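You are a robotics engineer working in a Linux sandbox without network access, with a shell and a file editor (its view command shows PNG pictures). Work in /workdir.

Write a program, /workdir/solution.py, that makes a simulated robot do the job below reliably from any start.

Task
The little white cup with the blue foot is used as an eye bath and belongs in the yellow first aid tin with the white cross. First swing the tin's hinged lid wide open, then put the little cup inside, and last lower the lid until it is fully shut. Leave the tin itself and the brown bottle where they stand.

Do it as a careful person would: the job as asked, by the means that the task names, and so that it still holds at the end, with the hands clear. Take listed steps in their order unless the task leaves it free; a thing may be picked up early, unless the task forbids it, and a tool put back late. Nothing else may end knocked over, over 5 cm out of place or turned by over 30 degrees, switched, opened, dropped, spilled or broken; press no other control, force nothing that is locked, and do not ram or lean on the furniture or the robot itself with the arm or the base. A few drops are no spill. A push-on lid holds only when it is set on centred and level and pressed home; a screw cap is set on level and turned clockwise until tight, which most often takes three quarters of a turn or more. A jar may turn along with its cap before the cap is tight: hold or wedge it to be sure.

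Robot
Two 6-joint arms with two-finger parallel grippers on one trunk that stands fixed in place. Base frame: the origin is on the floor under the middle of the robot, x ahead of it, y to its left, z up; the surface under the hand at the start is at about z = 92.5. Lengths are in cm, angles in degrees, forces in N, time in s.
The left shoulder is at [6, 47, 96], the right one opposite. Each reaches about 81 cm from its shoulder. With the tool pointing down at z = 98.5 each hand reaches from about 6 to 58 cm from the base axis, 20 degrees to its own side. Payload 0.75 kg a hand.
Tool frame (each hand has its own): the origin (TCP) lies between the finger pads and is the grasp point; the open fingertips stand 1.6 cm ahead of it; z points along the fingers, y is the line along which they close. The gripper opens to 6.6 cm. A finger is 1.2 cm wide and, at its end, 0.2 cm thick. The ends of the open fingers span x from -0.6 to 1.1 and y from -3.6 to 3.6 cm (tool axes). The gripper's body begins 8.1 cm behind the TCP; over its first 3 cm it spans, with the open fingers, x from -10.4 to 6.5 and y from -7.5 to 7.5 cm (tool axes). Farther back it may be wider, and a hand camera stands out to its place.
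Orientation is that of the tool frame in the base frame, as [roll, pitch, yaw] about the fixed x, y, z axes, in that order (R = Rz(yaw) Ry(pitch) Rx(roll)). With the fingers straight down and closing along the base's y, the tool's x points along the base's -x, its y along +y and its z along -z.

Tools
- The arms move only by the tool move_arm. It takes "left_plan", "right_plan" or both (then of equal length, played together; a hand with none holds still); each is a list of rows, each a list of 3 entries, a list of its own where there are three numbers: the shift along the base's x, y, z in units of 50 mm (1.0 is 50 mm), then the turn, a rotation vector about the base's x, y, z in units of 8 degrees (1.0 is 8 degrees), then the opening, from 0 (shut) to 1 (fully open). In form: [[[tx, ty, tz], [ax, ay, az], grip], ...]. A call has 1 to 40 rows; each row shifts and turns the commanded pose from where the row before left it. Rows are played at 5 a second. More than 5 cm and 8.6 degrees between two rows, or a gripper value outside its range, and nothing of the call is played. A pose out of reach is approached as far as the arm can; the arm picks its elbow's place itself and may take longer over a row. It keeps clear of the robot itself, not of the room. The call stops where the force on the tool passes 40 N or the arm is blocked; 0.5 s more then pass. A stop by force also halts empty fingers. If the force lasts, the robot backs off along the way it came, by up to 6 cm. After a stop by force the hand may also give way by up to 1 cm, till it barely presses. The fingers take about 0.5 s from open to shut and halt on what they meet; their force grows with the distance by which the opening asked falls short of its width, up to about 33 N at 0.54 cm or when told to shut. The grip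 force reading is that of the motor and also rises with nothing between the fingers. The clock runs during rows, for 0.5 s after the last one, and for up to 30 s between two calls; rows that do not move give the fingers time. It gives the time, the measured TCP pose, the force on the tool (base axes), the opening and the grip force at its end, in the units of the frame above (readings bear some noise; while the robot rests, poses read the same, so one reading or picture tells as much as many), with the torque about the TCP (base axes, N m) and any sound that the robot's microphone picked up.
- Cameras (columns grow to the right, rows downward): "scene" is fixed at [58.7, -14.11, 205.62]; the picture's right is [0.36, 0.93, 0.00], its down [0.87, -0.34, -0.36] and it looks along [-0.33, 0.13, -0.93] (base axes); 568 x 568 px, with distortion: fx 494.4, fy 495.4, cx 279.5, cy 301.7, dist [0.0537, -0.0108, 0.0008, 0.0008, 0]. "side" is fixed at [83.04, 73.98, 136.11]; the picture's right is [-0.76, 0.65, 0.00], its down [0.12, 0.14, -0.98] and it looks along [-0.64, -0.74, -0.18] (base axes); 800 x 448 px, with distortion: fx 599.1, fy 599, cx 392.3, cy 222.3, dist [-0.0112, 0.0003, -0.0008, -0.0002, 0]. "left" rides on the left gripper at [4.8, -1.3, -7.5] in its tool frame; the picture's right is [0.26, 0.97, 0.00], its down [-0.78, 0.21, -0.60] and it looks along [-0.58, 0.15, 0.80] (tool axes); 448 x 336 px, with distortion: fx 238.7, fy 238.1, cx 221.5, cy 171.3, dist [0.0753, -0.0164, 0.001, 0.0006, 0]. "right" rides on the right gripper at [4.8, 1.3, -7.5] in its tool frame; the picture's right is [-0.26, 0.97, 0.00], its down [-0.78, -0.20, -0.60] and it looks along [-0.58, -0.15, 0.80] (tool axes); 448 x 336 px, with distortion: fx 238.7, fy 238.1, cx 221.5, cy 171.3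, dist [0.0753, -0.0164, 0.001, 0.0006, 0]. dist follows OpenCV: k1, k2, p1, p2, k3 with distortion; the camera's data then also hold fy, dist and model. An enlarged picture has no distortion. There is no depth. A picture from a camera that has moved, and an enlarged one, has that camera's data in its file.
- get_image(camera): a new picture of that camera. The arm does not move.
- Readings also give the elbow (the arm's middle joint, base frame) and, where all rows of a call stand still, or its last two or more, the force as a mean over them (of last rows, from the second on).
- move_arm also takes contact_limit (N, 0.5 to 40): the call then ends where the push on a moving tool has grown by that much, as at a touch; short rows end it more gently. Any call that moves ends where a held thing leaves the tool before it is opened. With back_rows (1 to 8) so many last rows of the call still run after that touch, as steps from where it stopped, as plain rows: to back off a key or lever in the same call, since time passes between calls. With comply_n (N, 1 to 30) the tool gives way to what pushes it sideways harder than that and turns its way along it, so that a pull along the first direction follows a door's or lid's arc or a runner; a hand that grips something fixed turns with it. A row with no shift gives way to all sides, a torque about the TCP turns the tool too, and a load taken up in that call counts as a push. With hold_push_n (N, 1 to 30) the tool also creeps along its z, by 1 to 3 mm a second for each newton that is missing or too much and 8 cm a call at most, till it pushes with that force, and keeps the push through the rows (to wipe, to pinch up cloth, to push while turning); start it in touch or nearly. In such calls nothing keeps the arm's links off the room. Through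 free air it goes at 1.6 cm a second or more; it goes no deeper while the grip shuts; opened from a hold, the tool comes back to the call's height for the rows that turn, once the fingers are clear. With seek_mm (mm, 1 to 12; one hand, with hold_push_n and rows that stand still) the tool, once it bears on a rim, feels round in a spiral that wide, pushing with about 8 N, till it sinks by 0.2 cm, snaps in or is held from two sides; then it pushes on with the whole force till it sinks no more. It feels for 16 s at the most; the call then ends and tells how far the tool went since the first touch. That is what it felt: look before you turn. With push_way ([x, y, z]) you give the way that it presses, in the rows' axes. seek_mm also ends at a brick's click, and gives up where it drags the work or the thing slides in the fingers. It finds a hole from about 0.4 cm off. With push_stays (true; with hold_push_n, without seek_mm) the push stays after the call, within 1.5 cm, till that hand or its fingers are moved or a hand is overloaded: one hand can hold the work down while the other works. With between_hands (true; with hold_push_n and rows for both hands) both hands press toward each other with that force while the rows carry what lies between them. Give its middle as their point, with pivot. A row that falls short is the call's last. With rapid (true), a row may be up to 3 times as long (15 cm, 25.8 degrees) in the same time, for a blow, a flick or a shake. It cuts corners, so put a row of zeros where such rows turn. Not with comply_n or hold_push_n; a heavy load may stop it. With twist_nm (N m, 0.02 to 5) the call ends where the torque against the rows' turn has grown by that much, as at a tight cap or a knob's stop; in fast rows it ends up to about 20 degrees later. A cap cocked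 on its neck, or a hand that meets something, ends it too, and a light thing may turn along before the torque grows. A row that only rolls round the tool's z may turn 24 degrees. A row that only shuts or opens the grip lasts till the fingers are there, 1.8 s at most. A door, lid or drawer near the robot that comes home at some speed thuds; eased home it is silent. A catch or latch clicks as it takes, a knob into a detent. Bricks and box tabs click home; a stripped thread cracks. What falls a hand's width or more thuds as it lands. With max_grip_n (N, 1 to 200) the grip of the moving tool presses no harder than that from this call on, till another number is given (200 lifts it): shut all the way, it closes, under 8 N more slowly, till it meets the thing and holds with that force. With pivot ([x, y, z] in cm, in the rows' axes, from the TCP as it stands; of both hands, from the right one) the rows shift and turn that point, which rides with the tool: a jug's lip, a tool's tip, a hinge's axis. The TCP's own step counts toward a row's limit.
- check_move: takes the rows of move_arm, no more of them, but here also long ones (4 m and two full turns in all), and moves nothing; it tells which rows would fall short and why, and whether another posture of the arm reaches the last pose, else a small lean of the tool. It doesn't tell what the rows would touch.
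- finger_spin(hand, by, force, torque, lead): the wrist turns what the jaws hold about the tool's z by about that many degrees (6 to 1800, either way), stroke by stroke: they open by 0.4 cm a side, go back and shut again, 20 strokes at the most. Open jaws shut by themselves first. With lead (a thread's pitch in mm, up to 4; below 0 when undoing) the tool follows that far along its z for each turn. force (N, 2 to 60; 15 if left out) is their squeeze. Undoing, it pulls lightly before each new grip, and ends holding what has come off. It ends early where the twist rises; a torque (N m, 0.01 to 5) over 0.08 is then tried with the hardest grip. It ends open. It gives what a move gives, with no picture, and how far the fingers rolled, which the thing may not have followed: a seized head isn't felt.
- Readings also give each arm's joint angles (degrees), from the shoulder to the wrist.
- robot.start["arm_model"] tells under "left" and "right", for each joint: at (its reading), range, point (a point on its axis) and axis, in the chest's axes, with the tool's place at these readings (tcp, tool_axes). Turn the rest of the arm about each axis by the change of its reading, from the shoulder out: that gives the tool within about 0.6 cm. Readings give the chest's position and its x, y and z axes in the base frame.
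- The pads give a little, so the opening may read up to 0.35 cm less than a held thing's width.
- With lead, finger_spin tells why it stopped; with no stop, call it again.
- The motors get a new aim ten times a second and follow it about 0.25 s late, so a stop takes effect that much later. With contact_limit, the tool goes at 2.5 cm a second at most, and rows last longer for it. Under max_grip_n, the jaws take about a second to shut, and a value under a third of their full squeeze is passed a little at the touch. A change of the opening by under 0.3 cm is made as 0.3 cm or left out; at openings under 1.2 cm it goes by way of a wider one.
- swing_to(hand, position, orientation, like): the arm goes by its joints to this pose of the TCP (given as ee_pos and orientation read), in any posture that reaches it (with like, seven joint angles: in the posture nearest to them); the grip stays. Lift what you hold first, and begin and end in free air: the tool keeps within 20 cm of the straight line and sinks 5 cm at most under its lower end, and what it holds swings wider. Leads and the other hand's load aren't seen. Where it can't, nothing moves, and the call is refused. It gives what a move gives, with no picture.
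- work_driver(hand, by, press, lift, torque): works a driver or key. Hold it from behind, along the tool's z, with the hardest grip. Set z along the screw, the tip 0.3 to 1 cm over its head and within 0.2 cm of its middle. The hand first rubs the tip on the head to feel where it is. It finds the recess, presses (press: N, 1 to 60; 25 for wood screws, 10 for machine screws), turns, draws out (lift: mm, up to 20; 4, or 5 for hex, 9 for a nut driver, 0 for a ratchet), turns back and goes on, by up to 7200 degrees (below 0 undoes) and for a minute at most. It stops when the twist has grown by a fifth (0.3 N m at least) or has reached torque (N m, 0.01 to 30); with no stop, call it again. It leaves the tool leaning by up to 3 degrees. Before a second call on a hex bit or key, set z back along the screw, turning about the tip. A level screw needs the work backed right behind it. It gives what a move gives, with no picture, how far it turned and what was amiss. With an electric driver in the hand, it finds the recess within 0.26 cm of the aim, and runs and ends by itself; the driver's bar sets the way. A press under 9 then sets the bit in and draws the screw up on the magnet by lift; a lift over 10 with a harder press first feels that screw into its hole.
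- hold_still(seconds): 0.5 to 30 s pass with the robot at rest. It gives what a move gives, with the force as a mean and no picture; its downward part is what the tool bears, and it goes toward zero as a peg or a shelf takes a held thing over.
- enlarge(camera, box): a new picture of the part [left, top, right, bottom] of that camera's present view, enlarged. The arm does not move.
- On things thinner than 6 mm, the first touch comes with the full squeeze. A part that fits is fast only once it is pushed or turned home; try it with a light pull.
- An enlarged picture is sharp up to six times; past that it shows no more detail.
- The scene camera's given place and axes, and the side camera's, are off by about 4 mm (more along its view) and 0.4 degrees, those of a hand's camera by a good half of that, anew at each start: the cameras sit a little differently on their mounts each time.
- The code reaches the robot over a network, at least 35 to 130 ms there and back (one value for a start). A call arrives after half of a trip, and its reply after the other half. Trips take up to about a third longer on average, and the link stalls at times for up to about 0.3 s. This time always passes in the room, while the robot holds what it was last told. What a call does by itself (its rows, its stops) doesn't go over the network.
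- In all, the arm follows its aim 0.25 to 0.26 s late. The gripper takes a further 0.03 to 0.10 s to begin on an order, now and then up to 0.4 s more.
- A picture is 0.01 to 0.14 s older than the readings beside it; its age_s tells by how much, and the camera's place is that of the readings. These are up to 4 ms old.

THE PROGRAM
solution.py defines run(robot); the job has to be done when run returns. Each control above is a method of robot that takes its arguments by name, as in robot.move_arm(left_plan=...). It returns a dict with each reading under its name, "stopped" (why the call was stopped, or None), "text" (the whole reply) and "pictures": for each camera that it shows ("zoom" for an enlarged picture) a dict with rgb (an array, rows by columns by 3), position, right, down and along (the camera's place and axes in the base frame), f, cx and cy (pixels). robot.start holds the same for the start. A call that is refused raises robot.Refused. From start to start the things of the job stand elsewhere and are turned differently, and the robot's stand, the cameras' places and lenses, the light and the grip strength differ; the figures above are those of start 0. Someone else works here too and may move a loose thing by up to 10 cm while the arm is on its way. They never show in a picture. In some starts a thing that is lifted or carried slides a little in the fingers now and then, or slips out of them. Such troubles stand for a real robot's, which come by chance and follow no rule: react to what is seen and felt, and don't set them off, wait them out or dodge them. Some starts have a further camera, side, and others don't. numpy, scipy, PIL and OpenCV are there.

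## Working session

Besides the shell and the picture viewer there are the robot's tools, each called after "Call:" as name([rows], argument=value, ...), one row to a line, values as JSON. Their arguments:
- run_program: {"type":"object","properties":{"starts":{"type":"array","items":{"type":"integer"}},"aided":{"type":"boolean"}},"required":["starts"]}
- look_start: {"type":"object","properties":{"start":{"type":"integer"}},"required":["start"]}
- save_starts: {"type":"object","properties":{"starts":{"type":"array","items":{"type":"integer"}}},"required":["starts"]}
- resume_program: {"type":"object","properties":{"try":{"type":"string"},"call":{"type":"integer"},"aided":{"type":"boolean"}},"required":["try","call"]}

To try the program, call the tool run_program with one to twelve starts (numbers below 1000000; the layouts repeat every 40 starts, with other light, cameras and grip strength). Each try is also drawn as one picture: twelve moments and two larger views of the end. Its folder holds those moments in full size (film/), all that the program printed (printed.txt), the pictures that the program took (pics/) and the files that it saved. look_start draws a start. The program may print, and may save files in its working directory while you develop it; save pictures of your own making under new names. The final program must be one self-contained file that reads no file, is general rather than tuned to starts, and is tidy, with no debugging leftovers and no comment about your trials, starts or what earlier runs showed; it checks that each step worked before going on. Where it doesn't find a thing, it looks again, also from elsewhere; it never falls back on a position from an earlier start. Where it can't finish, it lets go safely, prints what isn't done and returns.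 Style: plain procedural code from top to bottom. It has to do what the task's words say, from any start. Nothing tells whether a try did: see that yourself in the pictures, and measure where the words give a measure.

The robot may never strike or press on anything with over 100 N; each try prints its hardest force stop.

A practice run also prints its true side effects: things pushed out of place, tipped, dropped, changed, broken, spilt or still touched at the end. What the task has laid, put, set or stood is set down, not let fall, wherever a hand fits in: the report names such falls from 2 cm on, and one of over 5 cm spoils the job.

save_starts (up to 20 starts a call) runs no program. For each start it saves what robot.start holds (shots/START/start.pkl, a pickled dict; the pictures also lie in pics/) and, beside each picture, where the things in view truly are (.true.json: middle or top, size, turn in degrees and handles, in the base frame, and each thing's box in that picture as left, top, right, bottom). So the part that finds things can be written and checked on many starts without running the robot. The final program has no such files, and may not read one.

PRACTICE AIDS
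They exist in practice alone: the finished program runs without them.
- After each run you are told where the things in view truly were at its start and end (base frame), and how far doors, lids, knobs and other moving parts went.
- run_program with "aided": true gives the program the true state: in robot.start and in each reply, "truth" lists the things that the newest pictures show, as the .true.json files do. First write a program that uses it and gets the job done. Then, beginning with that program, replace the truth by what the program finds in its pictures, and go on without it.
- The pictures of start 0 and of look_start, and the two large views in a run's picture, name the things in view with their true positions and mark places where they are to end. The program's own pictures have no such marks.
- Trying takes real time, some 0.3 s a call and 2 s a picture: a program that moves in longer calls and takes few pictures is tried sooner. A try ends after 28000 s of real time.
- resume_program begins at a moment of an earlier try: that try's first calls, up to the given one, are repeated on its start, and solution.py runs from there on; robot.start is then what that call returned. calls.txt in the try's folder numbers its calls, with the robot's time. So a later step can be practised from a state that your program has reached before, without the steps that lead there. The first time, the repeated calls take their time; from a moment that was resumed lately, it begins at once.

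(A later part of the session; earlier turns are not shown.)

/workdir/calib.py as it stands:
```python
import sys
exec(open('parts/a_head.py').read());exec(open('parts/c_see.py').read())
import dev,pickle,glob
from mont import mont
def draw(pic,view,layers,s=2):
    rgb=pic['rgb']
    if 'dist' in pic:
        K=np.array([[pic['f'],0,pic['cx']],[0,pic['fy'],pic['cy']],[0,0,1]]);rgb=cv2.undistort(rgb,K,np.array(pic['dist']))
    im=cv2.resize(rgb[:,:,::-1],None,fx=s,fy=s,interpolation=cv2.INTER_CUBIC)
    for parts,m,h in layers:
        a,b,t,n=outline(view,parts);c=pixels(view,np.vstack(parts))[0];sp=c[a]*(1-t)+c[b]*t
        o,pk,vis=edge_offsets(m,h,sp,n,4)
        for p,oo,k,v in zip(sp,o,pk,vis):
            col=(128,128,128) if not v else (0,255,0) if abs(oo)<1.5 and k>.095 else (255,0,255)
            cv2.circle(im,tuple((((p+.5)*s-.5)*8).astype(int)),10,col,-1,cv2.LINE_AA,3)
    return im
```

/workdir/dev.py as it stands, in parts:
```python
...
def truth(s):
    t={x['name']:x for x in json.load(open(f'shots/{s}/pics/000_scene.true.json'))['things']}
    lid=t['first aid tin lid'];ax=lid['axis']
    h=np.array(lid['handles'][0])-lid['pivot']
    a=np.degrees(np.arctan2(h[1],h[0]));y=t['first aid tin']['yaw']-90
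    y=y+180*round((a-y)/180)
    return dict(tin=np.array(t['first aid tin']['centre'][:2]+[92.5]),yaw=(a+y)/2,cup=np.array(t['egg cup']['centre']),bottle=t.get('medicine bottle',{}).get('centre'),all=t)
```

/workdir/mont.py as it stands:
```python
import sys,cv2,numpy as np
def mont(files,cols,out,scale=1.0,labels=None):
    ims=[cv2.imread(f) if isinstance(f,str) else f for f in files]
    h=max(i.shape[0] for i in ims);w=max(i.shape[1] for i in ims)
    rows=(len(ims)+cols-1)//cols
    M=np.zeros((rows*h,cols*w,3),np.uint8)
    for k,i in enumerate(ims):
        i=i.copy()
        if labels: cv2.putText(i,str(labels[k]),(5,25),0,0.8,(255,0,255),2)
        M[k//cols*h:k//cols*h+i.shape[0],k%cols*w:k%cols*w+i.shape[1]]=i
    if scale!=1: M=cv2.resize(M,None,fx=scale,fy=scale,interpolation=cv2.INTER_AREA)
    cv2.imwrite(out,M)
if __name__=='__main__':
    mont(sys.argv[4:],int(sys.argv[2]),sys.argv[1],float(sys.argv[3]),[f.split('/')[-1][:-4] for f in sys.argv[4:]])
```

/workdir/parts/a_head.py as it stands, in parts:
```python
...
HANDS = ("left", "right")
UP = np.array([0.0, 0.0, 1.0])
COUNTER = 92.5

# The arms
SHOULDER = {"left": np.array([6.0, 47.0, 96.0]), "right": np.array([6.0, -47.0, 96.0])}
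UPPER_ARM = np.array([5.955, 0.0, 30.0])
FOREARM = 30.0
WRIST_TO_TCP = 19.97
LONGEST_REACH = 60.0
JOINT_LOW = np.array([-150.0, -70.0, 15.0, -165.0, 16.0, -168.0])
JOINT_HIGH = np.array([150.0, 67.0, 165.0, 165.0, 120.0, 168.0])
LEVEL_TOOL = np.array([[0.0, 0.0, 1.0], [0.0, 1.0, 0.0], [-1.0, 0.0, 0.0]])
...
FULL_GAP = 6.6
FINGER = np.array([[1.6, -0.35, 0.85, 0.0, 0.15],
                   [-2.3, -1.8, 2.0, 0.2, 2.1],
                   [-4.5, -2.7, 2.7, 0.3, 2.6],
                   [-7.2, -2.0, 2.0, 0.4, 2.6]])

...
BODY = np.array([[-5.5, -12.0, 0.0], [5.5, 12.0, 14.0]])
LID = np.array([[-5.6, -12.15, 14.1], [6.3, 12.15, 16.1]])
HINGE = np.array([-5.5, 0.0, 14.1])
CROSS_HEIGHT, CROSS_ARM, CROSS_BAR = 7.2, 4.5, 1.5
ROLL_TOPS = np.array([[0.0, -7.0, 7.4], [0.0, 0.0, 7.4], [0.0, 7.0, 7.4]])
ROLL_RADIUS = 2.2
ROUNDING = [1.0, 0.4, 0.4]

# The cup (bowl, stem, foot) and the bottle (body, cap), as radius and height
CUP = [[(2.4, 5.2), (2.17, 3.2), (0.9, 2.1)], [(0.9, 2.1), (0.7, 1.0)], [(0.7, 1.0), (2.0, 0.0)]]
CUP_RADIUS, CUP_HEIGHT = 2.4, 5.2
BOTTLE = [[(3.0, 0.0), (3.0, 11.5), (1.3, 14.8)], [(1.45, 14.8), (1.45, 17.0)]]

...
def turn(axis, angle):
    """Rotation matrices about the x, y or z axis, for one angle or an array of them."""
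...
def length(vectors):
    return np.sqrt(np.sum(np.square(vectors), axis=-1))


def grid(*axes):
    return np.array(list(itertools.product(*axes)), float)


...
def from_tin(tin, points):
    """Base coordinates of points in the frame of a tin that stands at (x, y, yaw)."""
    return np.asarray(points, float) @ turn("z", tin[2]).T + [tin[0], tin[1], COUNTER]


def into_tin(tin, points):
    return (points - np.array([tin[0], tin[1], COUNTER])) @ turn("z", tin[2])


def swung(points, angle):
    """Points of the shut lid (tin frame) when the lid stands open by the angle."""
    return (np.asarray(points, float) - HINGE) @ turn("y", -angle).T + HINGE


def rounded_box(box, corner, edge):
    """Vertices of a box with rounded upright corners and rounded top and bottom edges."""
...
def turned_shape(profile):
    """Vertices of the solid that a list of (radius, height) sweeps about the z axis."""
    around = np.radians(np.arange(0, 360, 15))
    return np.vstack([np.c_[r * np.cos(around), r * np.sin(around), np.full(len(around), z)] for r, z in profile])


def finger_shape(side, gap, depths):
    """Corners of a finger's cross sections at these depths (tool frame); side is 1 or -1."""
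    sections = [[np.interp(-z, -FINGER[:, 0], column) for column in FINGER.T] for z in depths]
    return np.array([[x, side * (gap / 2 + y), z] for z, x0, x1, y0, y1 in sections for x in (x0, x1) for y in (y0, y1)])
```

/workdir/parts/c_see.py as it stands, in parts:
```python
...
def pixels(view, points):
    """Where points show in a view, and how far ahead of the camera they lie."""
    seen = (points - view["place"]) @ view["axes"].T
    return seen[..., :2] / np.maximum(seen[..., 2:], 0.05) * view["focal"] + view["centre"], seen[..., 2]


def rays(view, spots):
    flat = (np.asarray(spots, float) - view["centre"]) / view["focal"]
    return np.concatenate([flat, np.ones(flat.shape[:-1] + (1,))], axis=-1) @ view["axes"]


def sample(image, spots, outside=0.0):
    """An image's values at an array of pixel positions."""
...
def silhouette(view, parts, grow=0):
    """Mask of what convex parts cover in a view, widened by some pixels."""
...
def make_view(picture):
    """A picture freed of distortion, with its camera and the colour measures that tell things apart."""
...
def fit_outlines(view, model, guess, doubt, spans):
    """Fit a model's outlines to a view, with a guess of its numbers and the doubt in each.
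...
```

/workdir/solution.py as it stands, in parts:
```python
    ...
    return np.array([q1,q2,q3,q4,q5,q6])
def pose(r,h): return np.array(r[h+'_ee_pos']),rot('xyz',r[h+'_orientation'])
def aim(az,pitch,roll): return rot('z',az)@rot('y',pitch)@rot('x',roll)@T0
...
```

View /workdir/v/a.png

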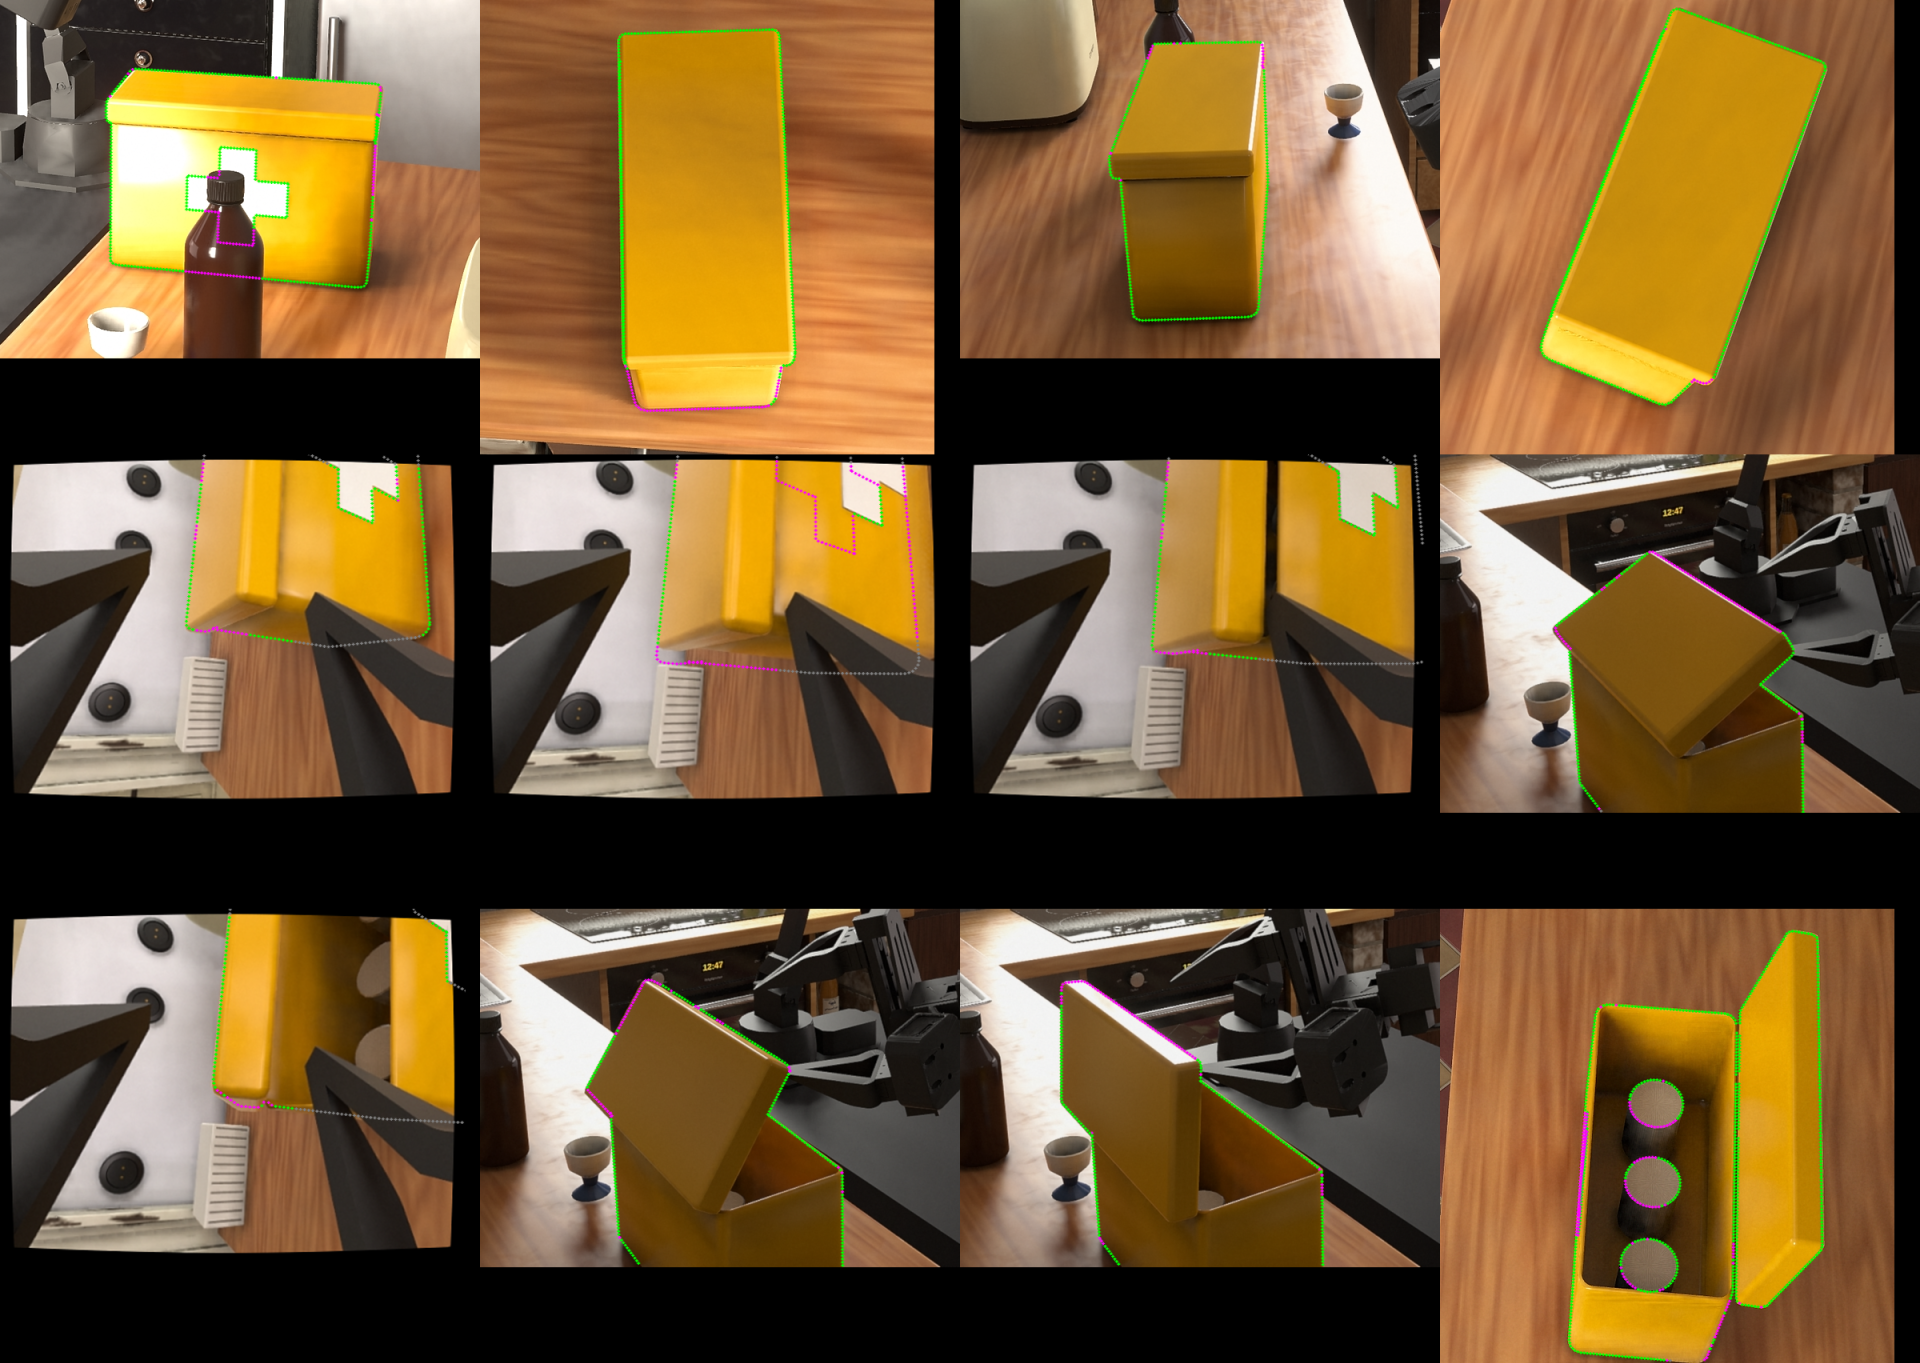

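```bash
cd /workdir
python3 - <<'E'
s=open('parts/a_head.py').read()
s=s.replace("""[[1.6, -0.35, 0.85, 0.0, 0.15],
                   [-2.3, -1.8, 2.0, 0.2, 2.1],
                   [-4.5, -2.7, 2.7, 0.3, 2.6],
                   [-7.2, -2.0, 2.0, 0.4, 2.6]])""","""[[1.6, -0.14, 0.86, 0.0, 0.17],
                   [-2.3, -1.67, 1.62, 0.44, 2.02],
                   [-4.5, -2.7, 2.5, 0.5, 2.6],
                   [-7.2, -2.0, 2.0, 0.5, 2.6]])""")
s=s.replace("[[-5.6, -12.15, 14.1], [6.3, 12.15, 16.1]]","[[-5.45, -12.2, 14.1], [6.1, 12.2, 16.5]]").replace("7.2, 4.5, 1.5","7.9, 4.6, 1.65").replace("ROUNDING = [1.0, 0.4, 0.4]\n","")
s=s.replace('''def finger_shape(''','''def between(start, end, count):
    return start + np.linspace(0, 1, count)[:, None] * (end - start)


def finger_shape(''')
s+='''BODY_SHAPE = rounded_box(BODY, 1.0, 0.3)
LID_SHAPE = rounded_box(LID, 0.5, 0.5)
CROSS_SHAPE = [grid([BODY[1, 0]], (-a, a), (CROSS_HEIGHT - b, CROSS_HEIGHT + b))
               for a, b in ((CROSS_ARM, CROSS_BAR), (CROSS_BAR, CROSS_ARM))]
ROLL_SHAPE = [turned_shape([(ROLL_RADIUS, 0.0)]) + top for top in ROLL_TOPS]
CUP_SHAPE = [turned_shape(profile) for profile in CUP]
BOTTLE_SHAPE = [turned_shape(profile) for profile in BOTTLE]


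'''
open('parts/a_head.py','w').write(s)
E
cat > parts/b_arm.py <<'E'
# ---------------------------------------------------------------- the arm's shape and reach

def pose_of(reading, hand):
    roll, pitch, yaw = reading[hand + "_orientation"]
    return np.array(reading[hand + "_ee_pos"], float), turn("z", yaw) @ turn("y", pitch) @ turn("x", roll)


def apply(axes, vectors):
    return (axes @ np.asarray(vectors, float)[..., None])[..., 0]


def tool_pose(hand, joints):
    """The TCP's place and axes for joint angles (arrays of them are taken too)."""
    waist, shoulder, elbow, twist, bend, roll = np.moveaxis(joints, -1, 0)
    forearm = turn("z", waist) @ turn("y", shoulder + elbow - 90)
    wrist = SHOULDER[hand] + turn("z", waist) @ turn("y", shoulder) @ UPPER_ARM + FOREARM * forearm[..., 0]
    axes = forearm @ turn("x", twist) @ turn("y", bend) @ turn("x", roll) @ LEVEL_TOOL
    return wrist + WRIST_TO_TCP * axes[..., 2], axes


def joints_for(hand, place, axes):
    """Joint angles for poses of the TCP, and the slack to the arm's limits (below zero: out of reach)."""
    wrist = place - WRIST_TO_TCP * axes[..., 2] - SHOULDER[hand]
    span, upper = length(wrist), length(UPPER_ARM)
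    rise = np.degrees(np.arcsin(wrist[..., 2] / span))
    at_shoulder, at_wrist = (np.degrees(np.arccos(np.clip((a * a + span * span - b * b) / (2 * a * span), -1, 1)))
                             for a, b in ((upper, FOREARM), (FOREARM, upper)))
    waist = np.degrees(np.arctan2(wrist[..., 1], wrist[..., 0]))
    shoulder = 90 - rise - at_shoulder - np.degrees(np.arctan2(UPPER_ARM[0], UPPER_ARM[2]))
    rest = turn("y", rise - at_wrist) @ turn("z", -waist) @ axes @ LEVEL_TOOL.T
    joints = np.stack([waist, shoulder, at_wrist - rise - shoulder + 90,
                       np.degrees(np.arctan2(rest[..., 1, 0], -rest[..., 2, 0])),
                       np.degrees(np.arccos(np.clip(rest[..., 0, 0], -1, 1))),
                       np.degrees(np.arctan2(rest[..., 0, 1], rest[..., 0, 2]))], axis=-1)
    margin = np.minimum(joints - JOINT_LOW, JOINT_HIGH - joints).min(axis=-1)
    return joints, np.minimum(LONGEST_REACH - span, margin / 4)


def hand_balls(hand):
    """Balls (x, y, z, radius in the tool frame) that cover the rail, both cameras and the wrist."""
    side = -1 if hand == "left" else 1
    return np.vstack([grid((-1.0, 1.0), np.linspace(-6.4, 6.4, 6), [-8.3], [1.3]),
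                      grid((-2.6, 2.6), (-2.5, 0.0, 2.5), [-9.2], [1.0]),
                      grid([-9.3], (-1.1, 1.1), [-10.7], [1.8]), grid([-7.2], (-1.1, 1.1), [-11.8], [1.8]),
                      [[5.3, 1.3 * side, -7.7, 1.35], [3.3, 0.8 * side, -8.2, 0.6], [-5.0, 0.0, -12.2, 1.6],
                       [-1.0, 0.0, -11.3, 3.0], [0.0, 0.0, -15.0, 3.3], [0.0, 0.0, -19.5, 3.5]]])


def finger_balls(gap, depths=(1.6, 0.3, -1.0, -2.3, -3.4, -4.5, -6.5)):
    points = np.vstack([finger_shape(side, gap, depths) for side in (1, -1)])
    return np.c_[points, np.zeros(len(points))]


def placed(balls, place, axes):
    """Balls of the tool frame in the base frame, for poses of the TCP."""
    centres = place[..., None, :] + balls[:, :3] @ np.swapaxes(axes, -1, -2)
    return np.concatenate([centres, np.broadcast_to(balls[:, 3:], centres.shape[:-1] + (1,))], axis=-1)


def arm_balls(hand, place, axes):
    """Balls that cover the forearm and the hand without its fingers."""
    joints, _ = joints_for(hand, place, axes)
    forearm = (turn("z", joints[..., 0]) @ turn("y", joints[..., 1] + joints[..., 2] - 90))[..., 0]
    back = np.array([[4.0], [8.0], [13.0], [19.0], [25.0], [30.0]])
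    centres = (place - WRIST_TO_TCP * axes[..., 2])[..., None, :] - back * forearm[..., None, :]
    balls = np.concatenate([centres, np.full(centres.shape[:-1] + (1,), 3.3)], axis=-1)
    return np.concatenate([placed(hand_balls(hand), place, axes), balls], axis=-2)


E
cat > parts/d_find.py <<'E'
# ---------------------------------------------------------------- finding things

def hide_robot(view, reading, own=None):
    """Mark what the arms cover in a view; own names the hand that carries the camera."""
    for hand in HANDS:
        place, axes = pose_of(reading, hand)
        gap = reading[hand + "_gripper_width"]
        fingers = [finger_shape(side, gap, depths) @ axes.T + place
                   for side in (1, -1) for depths in ((1.6, -2.3), (-2.3, -4.5, -7.2))]
        scale = view["focal"][0] / max(length(place - view["place"]), 1.0)
        mask = silhouette(view, fingers, 5 if hand == own else int(min(1.2 * scale, 30)) + 1)
        if hand != own:
            balls = arm_balls(hand, place, axes)
            for spot, depth, radius in zip(*pixels(view, balls[:, :3]), balls[:, 3]):
                if depth > 10:
                    cv2.circle(mask, spot.astype(int).tolist(), int((radius + 1.2) * view["focal"][0] / depth), 1.0, -1)
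        view["hidden"] = np.maximum(view["hidden"], mask)


def search_spans(view, point, reach):
    """Narrowing spans in pixels for a thing at a point that may be off by reach cm."""
    widest = np.clip(reach * view["focal"][0] / length(point - view["place"]), 6, 45)
    return [int(span) for span in np.geomspace(widest, 3, 6)] + [3]


def counter_spots(step):
    return grid(np.arange(20, 80, step), np.arange(-52, 48, step), [COUNTER])


def best_spots(spots, scores, least, count):
    """The best-scoring spots that lie apart from each other, with their scores."""
    chosen = []
    while len(chosen) < count and scores.max() > least:
        chosen.append((spots[scores.argmax()], scores.max()))
        scores = np.where(length(spots - chosen[-1][0]) < 5, -np.inf, scores)
    return chosen


def ring(radius, count):
    around = np.linspace(0, 2 * np.pi, count, endpoint=False)
    return radius * np.c_[np.cos(around), np.sin(around)]


def shown_share(view, spots):
    return 1 - sample(view["hidden"], spots, 1.0).mean(axis=-1)


def shown_values(view, measure, spots):
    """A measure at pixel positions, with the mean of the visible ones in place of the hidden ones."""
    shown = sample(view["hidden"], spots, 1.0) < 0.01
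    values = sample(view[measure], spots)
    mean = (values * shown).sum(axis=-1, keepdims=True) / np.maximum(shown.sum(axis=-1, keepdims=True), 1)
    return np.where(shown, values, mean)


def bottle_parts(bottle):
    return [part + [bottle[0], bottle[1], COUNTER] for part in BOTTLE_SHAPE]


def tin_parts(tin, lid):
    return [from_tin(tin, BODY_SHAPE), from_tin(tin, swung(LID_SHAPE, lid))]


def find_tin(view, lid):
    """The tin as (x, y, yaw) from the largest yellow patch; with a shut lid its front may be either long side."""
    mask = cv2.morphologyEx(((view["yellow"] > 0.55) & (view["hidden"] == 0)).astype(np.uint8),
                            cv2.MORPH_OPEN, np.ones((3, 3), np.uint8))
    _, _, stats, centres = cv2.connectedComponentsWithStats(mask)
    for k in 1 + np.argsort(-stats[1:, cv2.CC_STAT_AREA])[:3]:
        ray = rays(view, centres[k])
        distance = (COUNTER + 12 - view["place"][2]) / min(ray[2], -1e-3)
        middle = view["place"] + distance * ray
        area = stats[k, cv2.CC_STAT_AREA] * (distance / view["focal"][0]) ** 2
        if not (15 < middle[0] < 85 and abs(middle[1]) < 55 and 60 < area < 1200):
            continue
        fits = [fit_outlines(view, lambda tin: [(tin_parts(tin, lid), view["yellow"], view["hidden"])],
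                             [middle[0], middle[1], yaw], [5, 5, 25], search_spans(view, middle, 6))
                for yaw in range(0, 360 if lid > 5 else 180, 30)]
        tin, share, count, _ = max(fits, key=lambda fit: fit[2])
        if share > 0.45 and count > 20:
            return tin
    return None


def cross_side(view, tin, bottle):
    """1 if the view shows that the cross is on the tin's +x side, -1 if on the other, 0 if it doesn't tell."""
    camera = into_tin(tin, view["place"])
    side = np.sign(camera[0])
    face = grid([BODY[1, 0]], np.arange(-9.0, 9.1, 0.5), np.arange(1.5, 13.0, 0.5))
    lean = (abs(camera[0]) - face[:, 0]) / np.maximum(camera[2] - face[:, 2], 1.0)
    face = face[lean * (BODY[1, 2] - face[:, 2]) > LID[1, 0] - BODY[1, 0] + 0.1]
    if not len(face):
        return 0
    across, along = np.abs(face[:, 1]), np.abs(face[:, 2] - CROSS_HEIGHT)
    inset = np.maximum(np.minimum(across, along) - CROSS_BAR, np.maximum(across, along) - CROSS_ARM)
    spots = pixels(view, from_tin(tin, face * [side, 1, 1]))[0]
    hidden = view["hidden"] if bottle is None else np.maximum(view["hidden"], silhouette(view, bottle_parts(bottle), 4))
    shown = sample(hidden, spots, 1.0) < 0.01
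    on, off = shown & (inset < -0.5), shown & (inset > 1.0)
    if min(on.sum(), off.sum()) < 30 or np.linalg.eigvalsh(np.cov(spots[on].T))[0] < 2.0:
        return 0
    yellow, light = sample(view["yellow"], spots), sample(view["light"], spots)
    if np.mean(yellow[off] > 0.45) < 0.6:
        return 0
    if np.mean(yellow[on] > 0.45) > 0.9:
        return -int(side)
    white = (yellow[on] < 0.3) & (light[on] > np.median(light[off]) - 0.3)
    return int(side) if white.mean() > 0.5 else 0


def find_bottle(view):
    """The bottle's (x, y): a brown shape of its size that is darker than all around it."""
    spots = counter_spots(1.0)
    inner, outer = [], []
    for height in (2.0, 6.5, 11.0):
        centre, depth = pixels(view, spots + height * UP)
        scale = (view["focal"][0] / np.maximum(depth, 5.0))[:, None, None]
        inner.append(centre[:, None] + scale * ring(1.8, 6))
        outer.append(centre[:, None] + scale * ring(4.3, 12))
    inner, outer = np.concatenate(inner, axis=1), np.concatenate(outer, axis=1)
    scores = np.percentile(shown_values(view, "light", outer), 35, axis=1) - shown_values(view, "light", inner).mean(axis=1)
    brown = np.median(shown_values(view, "warm", inner), axis=1) > 0.28
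    wood = np.percentile(shown_values(view, "pale", outer), 30, axis=1) < 0.5
    scores[~(brown & wood) | (shown_share(view, inner) < 0.5)] = 0
    for spot, _ in best_spots(spots, scores, 0.4, 3):
        bottle, share, count, _ = fit_outlines(view, lambda xy: [(bottle_parts(xy), -0.4 * view["light"], view["hidden"])],
                                               spot[:2], [2, 2], search_spans(view, spot, 2))
        if share > 0.4 and count > 6:
            return bottle
    return None


def cup_frame(cup):
    """The foot's middle and the axes of a cup at (x, y, heading, lean); lean is 0 when it stands.

    x and y are those of the bowl's middle, and a lying cup's mouth points along the heading.
    """
    axes = turn("z", cup[2]) @ turn("y", cup[3])
    lowest = min((part @ axes[2]).min() for part in CUP_SHAPE)
    return np.r_[cup[:2] - BOWL_HEIGHT * axes[:2, 2], COUNTER - lowest], axes


def bowl_middle(cup):
    foot, axes = cup_frame(cup)
    return foot + BOWL_HEIGHT * axes[:, 2]


def cup_parts(foot, axes):
    return [part @ axes.T + foot for part in CUP_SHAPE]


def cup_likeness(view, parts):
    """How well the colours in and around these parts suit a white bowl with a blue foot."""
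    shown = view["hidden"] == 0
    bowl = (silhouette(view, parts[:1]) > 0) & shown
    whole = silhouette(view, parts) > 0
    around = (silhouette(view, parts, int(0.3 * np.sqrt(bowl.sum())) + 2) > 0) & shown
    if bowl.sum() < 20 or not np.any(around & ~whole):
        return 0.0
    pale = np.clip((view["pale"] - np.percentile(view["pale"][around & ~whole], 30)) / 0.3, 0, 1)
    blue = view["blue"] > 0.12
    overlap = pale[whole & shown].sum() / (np.sum(whole & shown) + pale[around & ~whole].sum())
    return overlap + (np.sum(blue & whole & shown & ~bowl) - 2 * np.sum(blue & around & (bowl | ~whole))) / bowl.sum()


def find_cup(view, near=None, within=100.0):
    """The cup on the counter as (x, y, heading, lean): a pale, bright disc of its size on the wood."""
    spots = counter_spots(0.6)
    if near is not None:
        spots = spots[length(spots[:, :2] - near[:2]) < within]
    centre, depth = pixels(view, spots + 3.3 * UP)
    scale = (view["focal"][0] / np.maximum(depth, 5.0))[:, None, None]
    inner = centre[:, None] + scale * np.vstack([ring(0.7, 4), ring(1.6, 8)])
    rim, outer = (centre[:, None] + scale * ring(radius, 16) for radius in (2.0, 3.8))
    around = shown_values(view, "pale", outer)
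    scores = shown_values(view, "pale", inner).mean(axis=1) - np.percentile(around, (50, 75), axis=1).mean(axis=0)
    bright = shown_values(view, "light", rim).max(axis=1) > np.median(shown_values(view, "light", outer), axis=1) - 0.45
    scores[~bright | (np.percentile(around, 25, axis=1) > 0.55) | (depth < 5)
           | (shown_share(view, inner) < 0.6) | (shown_share(view, outer) < 0.4)] = 0
    best = (0.55, None)
    for spot, _ in best_spots(spots, scores, 0.17, 3):
        for heading, lean in [(0, 0)] + [(heading, LYING) for heading in range(0, 360, 45)]:
            def model(n):
                return [(cup_parts(*cup_frame(np.r_[n, lean])), view["pale"], view["hidden"])]
            cup, share, _, _ = fit_outlines(view, model, [spot[0], spot[1], heading], [1.5, 1.5, 25],
                                            search_spans(view, spot, 1.5)[::2])
            cup = np.r_[cup, lean]
            merit = cup_likeness(view, cup_parts(*cup_frame(cup))) + (0.0 if lean else 0.08)
            if share > 0.3 and merit > best[0]:
                best = (merit, cup)
    return best[1]


def bare_counter(view, things):
    """A map (1 cm cells from MAP_CORNER) of where the view shows bare wood, or the things that stand on it."""
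    cells = grid(np.arange(MAP_SIZE[0]), np.arange(MAP_SIZE[1]), [0]) + np.r_[MAP_CORNER, COUNTER]
    spots = pixels(view, cells)[0]
    covered = sample(silhouette(view, things, 4), spots) > 0.5
    shown = sample(view["hidden"], spots, 1.0) < 0.01
    beside = shown & ~covered & (sample(silhouette(view, things, 16), spots) > 0.5)
    wood = shown.copy()
    for measure, leeway in (("pale", 0.13), ("yellow", 0.09)):
        values = sample(cv2.blur(view[measure], (3, 3)), spots)
        wood &= np.abs(values - np.median(values[beside])) < leeway
    # A wall shelf may hide the back of the counter from a camera that looks down from over there.
    wood &= (cells[:, 0] < BACK_OF_COUNTER) | (cells[:, 0] + view["place"][0] < 2 * BACK_OF_COUNTER + 10)
    square = np.ones((3, 3), np.uint8)
    bare = cv2.morphologyEx((wood | covered).reshape(MAP_SIZE).astype(np.uint8), cv2.MORPH_CLOSE, square)
    return cv2.morphologyEx(bare, cv2.MORPH_OPEN, np.ones((9, 9), np.uint8))


E
python3 - <<'E'
s=open('/workdir/parts/a_head.py').read()
s=s.replace("CUP_RADIUS, CUP_HEIGHT = 2.4, 5.2\n","CUP_RADIUS, CUP_HEIGHT, BOWL_HEIGHT = 2.4, 5.2, 4.0\nLYING = 85.6\n")
s=s.replace("COUNTER = 92.5\n","\n# The counter; appliances stand along its back\nCOUNTER = 92.5\nBACK_OF_COUNTER = 60.0\nAPPLIANCE_TOP = COUNTER + 19.0\nMAP_CORNER, MAP_SIZE = np.array([10.0, -75.0]), (90, 150)\n")
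open('/workdir/parts/a_head.py','w').write(s)
s=open('/workdir/calib.py').read()
s=s.replace("exec(open('parts/a_head.py').read());exec(open('parts/c_see.py').read())","import glob\nfor _f in sorted(glob.glob('/workdir/parts/*.py')): exec(compile(open(_f).read(),_f,'exec'))\nnp.set_printoptions(suppress=True,precision=2,linewidth=170)")
open('/workdir/calib.py','w').write(s)
E
cat > t_find.py <<'E'
from calib import *
import time,os
W={};L=[]
for s in map(int,sys.argv[1:]) if sys.argv[1:] else sorted(map(int,os.listdir('shots'))):
    d=pickle.load(open(f'shots/{s}/start.pkl','rb'));t=dev.truth(s);t0=time.time()
    v=make_view(d['pictures']['scene']);hide_robot(v,d)
    tin=find_tin(v,0);cup=find_cup(v);b=find_bottle(v)
    if tin is None: print(s,'NO TIN');continue
    w=make_view(d['pictures']['side']);hide_robot(w,d)
    tin2=find_tin(w,0);b2=find_bottle(w);cup2=find_cup(w)
    right=1 if abs((tin[2]-t['yaw']+180)%360-180)<90 else -1
    c1=cross_side(v,tin,b)*right;c2=cross_side(w,tin,b)*right
    f=lambda a,b:None if a is None else (a[:2]-np.array(b[:2])).round(1) if b is not None else a.round(1)
    print(s,'tin',f(tin,t['tin']),round((tin[2]-t['yaw']+90)%180-90,1),'cross',c1,c2,'cup',f(cup,t['cup']),None if cup is None else cup[3],'bot',f(b,t['bottle']),'| side',f(tin2,t['tin']),f(cup2,t['cup']),f(b2,t['bottle']),round(time.time()-t0,1))
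    bare=bare_counter(v,tin_parts(tin,0)+(cup_parts(*cup_frame(cup)) if cup is not None else [])+(bottle_parts(b) if b is not None else []))
    W[s]=dict(tin=np.r_[t['tin'][:2],t['yaw']],cup=np.r_[t['cup'][:2],0,0],bottle=b if b is not None else b2,bare=bare)
    L.append(cv2.cvtColor(cv2.resize(bare[::-1,::-1]*255,None,fx=1.3,fy=1.3),cv2.COLOR_GRAY2BGR))
pickle.dump(W,open('worlds.pkl','wb'));mont(L,10,'v/a.png',1,list(W))
E
python3 t_find.py
```

```text
0 tin [-0.7  0.2] -0.7 cross 0 1 cup [0.3 0.4] 0.0 bot [0.3 0.5] | side None None [0.2 1.9] 1.4
1 tin [ 0.3 -0.4] 0.4 cross 0 1 cup [ 0.5 -0.1] 0.0 bot [ 56.5 -15.5] | side [-0.1 -0.2] [-0.1  0. ] [ 56.9 -14.3] 1.3
2 tin [0.6 0.2] -0.7 cross 0 0 cup [-0.2  0.5] 0.0 bot [-0.3  0.5] | side None None [0.3 0.9] 0.9
3 tin [-0.9 -0.2] 0.1 cross 1 1 cup [-0.5 -0.2] 0.0 bot [51.4 -2.5] | side [ 0.1 -0.6] [ 2.1 -1.7] None 1.4
4 NO TIN
5 tin [0.2 0. ] -0.8 cross 0 1 cup [-0.4  0.5] 0.0 bot [-0.6  0.5] | side [0.9 1.4] [0.5 0.3] [-0.1 -0.1] 1.4
6 tin [-0.3 -0.7] -0.1 cross 0 1 cup [-0.3 -0.7] 0.0 bot [56.8 -7.6] | side None [21.6 26.8] None 1.0
7 tin [-0.2 -0. ] 0.1 cross 0 0 cup [-0.2  0.7] 0.0 bot None | side [ 0.5 -1.5] [ 0.5 -0.9] [ 0.8 -2. ] 1.4
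8 tin [-0.4  0.7] 0.4 cross 0 0 cup [-0.1  0.5] 0.0 bot [1.1 1.2] | side [-0.2 -0.2] None None 1.1
9 tin [-0.2 -0. ] -0.8 cross 0 1 cup [-11.4  26.8] 0.0 bot None | side [-0.3  1.7] [-0.5  1.8] None 1.4
10 tin [ 1.  -0.6] -0.4 cross 0 1 cup [ 0.7 -0.2] 0.0 bot [0.5 0. ] | side [-0.2  0.7] [-0.   0.4] [ 22.1 -15.4] 1.1
11 tin [-0.1 -0.4] 0.5 cross 1 1 cup [-0.1 -0.5] 0.0 bot [ 65.2 -15.5] | side [ 0.3 -0.2] [-23.2   3.9] None 1.5
12 tin [-0.1 -0.3] 0.1 cross 0 1 cup [0.2 0.4] 0.0 bot [0.2 0.7] | side [-0.8 -0.7] [-0.6 -0.4] [-0.8 -0.8] 1.0
13 tin [-0.5 -0.6] -0.2 cross 0 1 cup [-0.4 -0.5] 0.0 bot [-0.3 -0.2] | side [-0.2  0.2] [-0.1  0.1] [-22.6  45.5] 1.2
14 tin [ 0.3 -0.3] -0.2 cross 1 1 cup [ 0.4 -0.4] 0.0 bot None | side [-0.7  0.1] [-0.4  2.7] None 1.1
15 tin [0.6 0.7] 0.4 cross 0 1 cup [0.5 0.8] 0.0 bot None | side [-0.2 -0.1] [12.3 29.9] [ 51.3 -10.7] 1.5
16 tin [-1.  -0.1] -0.6 cross 1 1 cup [-0.6 -0.4] 0.0 bot [-0.4 -0.1] | side [0.1 0.5] [ 1.3 -0.6] [0.2 0.6] 1.4
17 tin [-0.8  0.1] 1.2 cross 0 0 cup [-0.8  0.1] 0.0 bot [-0.5  0.4] | side [ 8.1 23.9] [-5.7 47.3] None 1.4
18 tin [-0.2 -0.1] -0.2 cross 0 1 cup [-0.5  0.4] 0.0 bot None | side [0.1 0.7] [0.2 0.5] [0.2 0.2] 1.5
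19 tin [-0.4 -0.8] -0.5 cross 0 1 cup [-0.6 -0.9] 0.0 bot None | side None [ 4.6 19.4] [ 0.  -0.5] 1.3
20 tin [-0.4 -0.5] 0.4 cross 0 1 cup [-0.1  0.1] 0.0 bot [-0.3  0.4] | side [ 0.5 -0.5] [ 0.6 -0.9] [ 0.7 -0.8] 1.5
21 tin [ 0.3 -1.3] -1.0 cross 0 0 cup [ 0.6 -0.8] 0.0 bot [ 0.6 -0.7] | side None [-13.7  70.4] None 1.3
22 tin [ 0.2 -0.5] 0.3 cross 0 1 cup [0.1 0. ] 0.0 bot None | side [0.7 0.4] [0.8 0.3] None 1.3
23 tin [-1.1  1.2] -0.3 cross 1 1 cup [-1.1  1.3] 0.0 bot [ 66.  -13.8] | side None [15.6 26.1] None 1.2
24 tin [-0.7 -1. ] -0.3 cross 0 0 cup [-1.1 -0.9] 0.0 bot [61.2 -9.3] | side None [-0.1 -0.6] None 1.3
25 tin [-0.8 -0.5] -0.0 cross 0 0 cup [-0.9 -0.4] 0.0 bot None | side None [ 0.2 -0.2] None 1.3
26 tin [-1.3 -1.2] 0.0 cross 0 0 cup [-1.4 -0.9] 0.0 bot None | side None [25.1 28.9] [0.1 1.5] 0.9
27 tin [0.3 0.5] -0.3 cross 0 0 cup [0.7 0.5] 0.0 bot [0.8 0.4] | side None None None 1.0
28 tin [-0.3  0.1] -0.3 cross 0 1 cup [-0.4 -0.1] 0.0 bot [ 56.5 -12.6] | side None [-13.8  41.8] [ 57.6 -11.7] 1.0
29 tin [ 0.1 -0.9] -0.6 cross 0 1 cup [-0.2 -0.8] 0.0 bot [ 60.7 -11.6] | side [-0.4 -0.1] [-0.3 -0.2] None 1.0
30 tin [ 0.2 -0.6] 0.0 cross 0 1 cup [ 0.5 -0.5] 0.0 bot None | side [-0.2  0.8] [-0.2  0.4] [0.  0.8] 1.0
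31 tin [ 0.4 -0.4] 0.4 cross 0 1 cup [0.5 0.1] 0.0 bot [ 68.2 -26.9] | side [7.  5.1] [-9.2 64.5] None 0.7
32 tin [-0.5 -1. ] -0.2 cross 0 1 cup [-0.4 -0.5] 0.0 bot [-1.7 -2.5] | side None [-21.2  17.8] None 0.9
33 tin [-0.3  0.5] -0.0 cross 0 1 cup [-0.5  0.3] 0.0 bot [-0.4  0.6] | side [-0.5  0.6] [-0.4  0.4] [-0.3  0.7] 1.1
34 tin [ 0.1 -0.6] -0.2 cross 1 1 cup [ 0.3 -0.2] 0.0 bot [59.  -5.6] | side None [-0.8  1.3] None 1.0
35 tin [-0.5  0.3] -0.2 cross 0 0 cup [-0.4  0.3] 0.0 bot [-0.2  0.4] | side [0.5 0.6] [ 6.8 28.5] None 0.8
36 tin [-0.2 -0.1] 0.2 cross 0 0 cup [ 0.3 -0.3] 0.0 bot [0.5 0.2] | side None [-19.8   5.6] None 0.8
37 tin [ 0.7 -0. ] -0.1 cross 0 0 cup [0.4 0. ] 0.0 bot [52.4 -7.3] | side [-0.6 -0.4] [-0.4 -0.4] None 0.9
38 tin [-1.   0.4] -0.5 cross 0 0 cup [-1.1  0.2] 0.0 bot [-1.1  0.3] | side [-1.2 -1.3] None None 0.9
39 tin [ 0.4 -0.2] 0.0 cross 0 1 cup [ 0.6 -0.1] 0.0 bot [-0.3 -2.3] | side None [-0.  -0.3] [-0.1 -1.1] 1.2
40 tin [-0.4 -0.4] -0.1 cross 1 0 cup [-0.2 -0.4] 0.0 bot None | side None [17.5 -1.2] None 1.1
41 tin [-1.5  0.1] 0.6 cross 0 1 cup [-1.5  0.3] 0.0 bot None | side [-0.3 -1.7] [0.2 1.9] [28.7 -4.8] 1.0
42 tin [ 0.2 -0.7] 0.6 cross 1 0 cup [ 0.7 -0.8] 0.0 bot None | side [0.7 0.4] [ -7.3 -15.1] [0.4 0.4] 0.9
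43 tin [-0.6  0.3] -0.2 cross 0 1 cup [-0.2  0.4] 0.0 bot [52.2 -2.2] | side None None None 1.0
44 tin [ 0.7 -0.4] -0.4 cross 0 0 cup [ 0.4 -0.1] 0.0 bot None | side None None None 0.9
45 tin [-0.5 -0.2] -0.3 cross 1 0 cup [-0.6 -0.6] 0.0 bot [-0.3 -0.3] | side None [-6.9  4.6] [-0.7  2.1] 1.0
46 tin [-0.8  0.1] -0.0 cross 0 0 cup [-0.8  0.2] 0.0 bot [56.3 -6.8] | side [-1.6  2.3] None [ 59.9 -16.9] 0.8
47 tin [-0.  -1.6] -0.3 cross 0 0 cup [-0.1 -1.1] 0.0 bot None | side [-0.8 -0.8] [-0.3 -0.1] None 0.8
48 tin [-0.9 -0.1] 0.2 cross 0 1 cup [-0.9  0.2] 0.0 bot [-0.9  0.2] | side [-0.3  0.1] [-0.5 -0.1] [-0.8 -0.2] 1.2
49 tin [-0.1 -1. ] -0.2 cross 0 1 cup [-0.1 -0.4] 0.0 bot [-0.2 -0.3] | side [ 0.2 -3. ] [-0.4  0.3] None 1.1
50 tin [-0.5  0.1] 0.1 cross 0 1 cup [-0.9  0.8] 0.0 bot [-1.1  0.8] | side [-0.8  0.1] [-0.6 -0. ] [-34.1  20.9] 1.3
51 tin [0.4 0.5] 0.1 cross 1 1 cup [0.3 0.9] 0.0 bot [ 65.3 -14.2] | side None [25.8  5.7] [ 66.5 -12.1] 0.9
52 NO TIN
53 tin [ 0.2 -0.3] -0.3 cross 1 1 cup [ 0.3 -0.4] 0.0 bot [0.1 0.1] | side [0.1 0.1] [0.1 0.1] None 1.2
54 tin [-0.1 -0.4] -0.2 cross 0 1 cup [ 0.2 -0.3] 0.0 bot None | side [0.3 0.8] [ 2.5 -0.7] None 1.0
55 tin [-0.8 -0.3] 0.4 cross 1 1 cup [-0.5 -0.2] 0.0 bot [51.5 -4.7] | side None [ 9.9 33.2] None 1.3
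56 tin [-0.7  0.1] 0.2 cross 0 0 cup [-0.7  0.3] 0.0 bot [-0.7  0.6] | side None [ 9.5 28. ] [0.2 0.7] 0.9
57 tin [ 0.1 -0.2] 0.3 cross 0 1 cup [ 0.5 -0.2] 0.0 bot [ 1.  -2.4] | side [-0.2  0.4] [-0.1  0.3] None 1.3
58 tin [ 0.3 -0.7] -0.2 cross 0 1 cup [ 0.1 -0.2] 0.0 bot [ 0.6 -2.7] | side None [-1.   1.5] [-0.1 -0.2] 1.2
59 tin [-0.3  0.5] -0.1 cross 0 1 cup [-0.4  0.4] 0.0 bot [-0.5  0.5] | side None [-15.7  25.2] [0.6 1.8] 1.2
```

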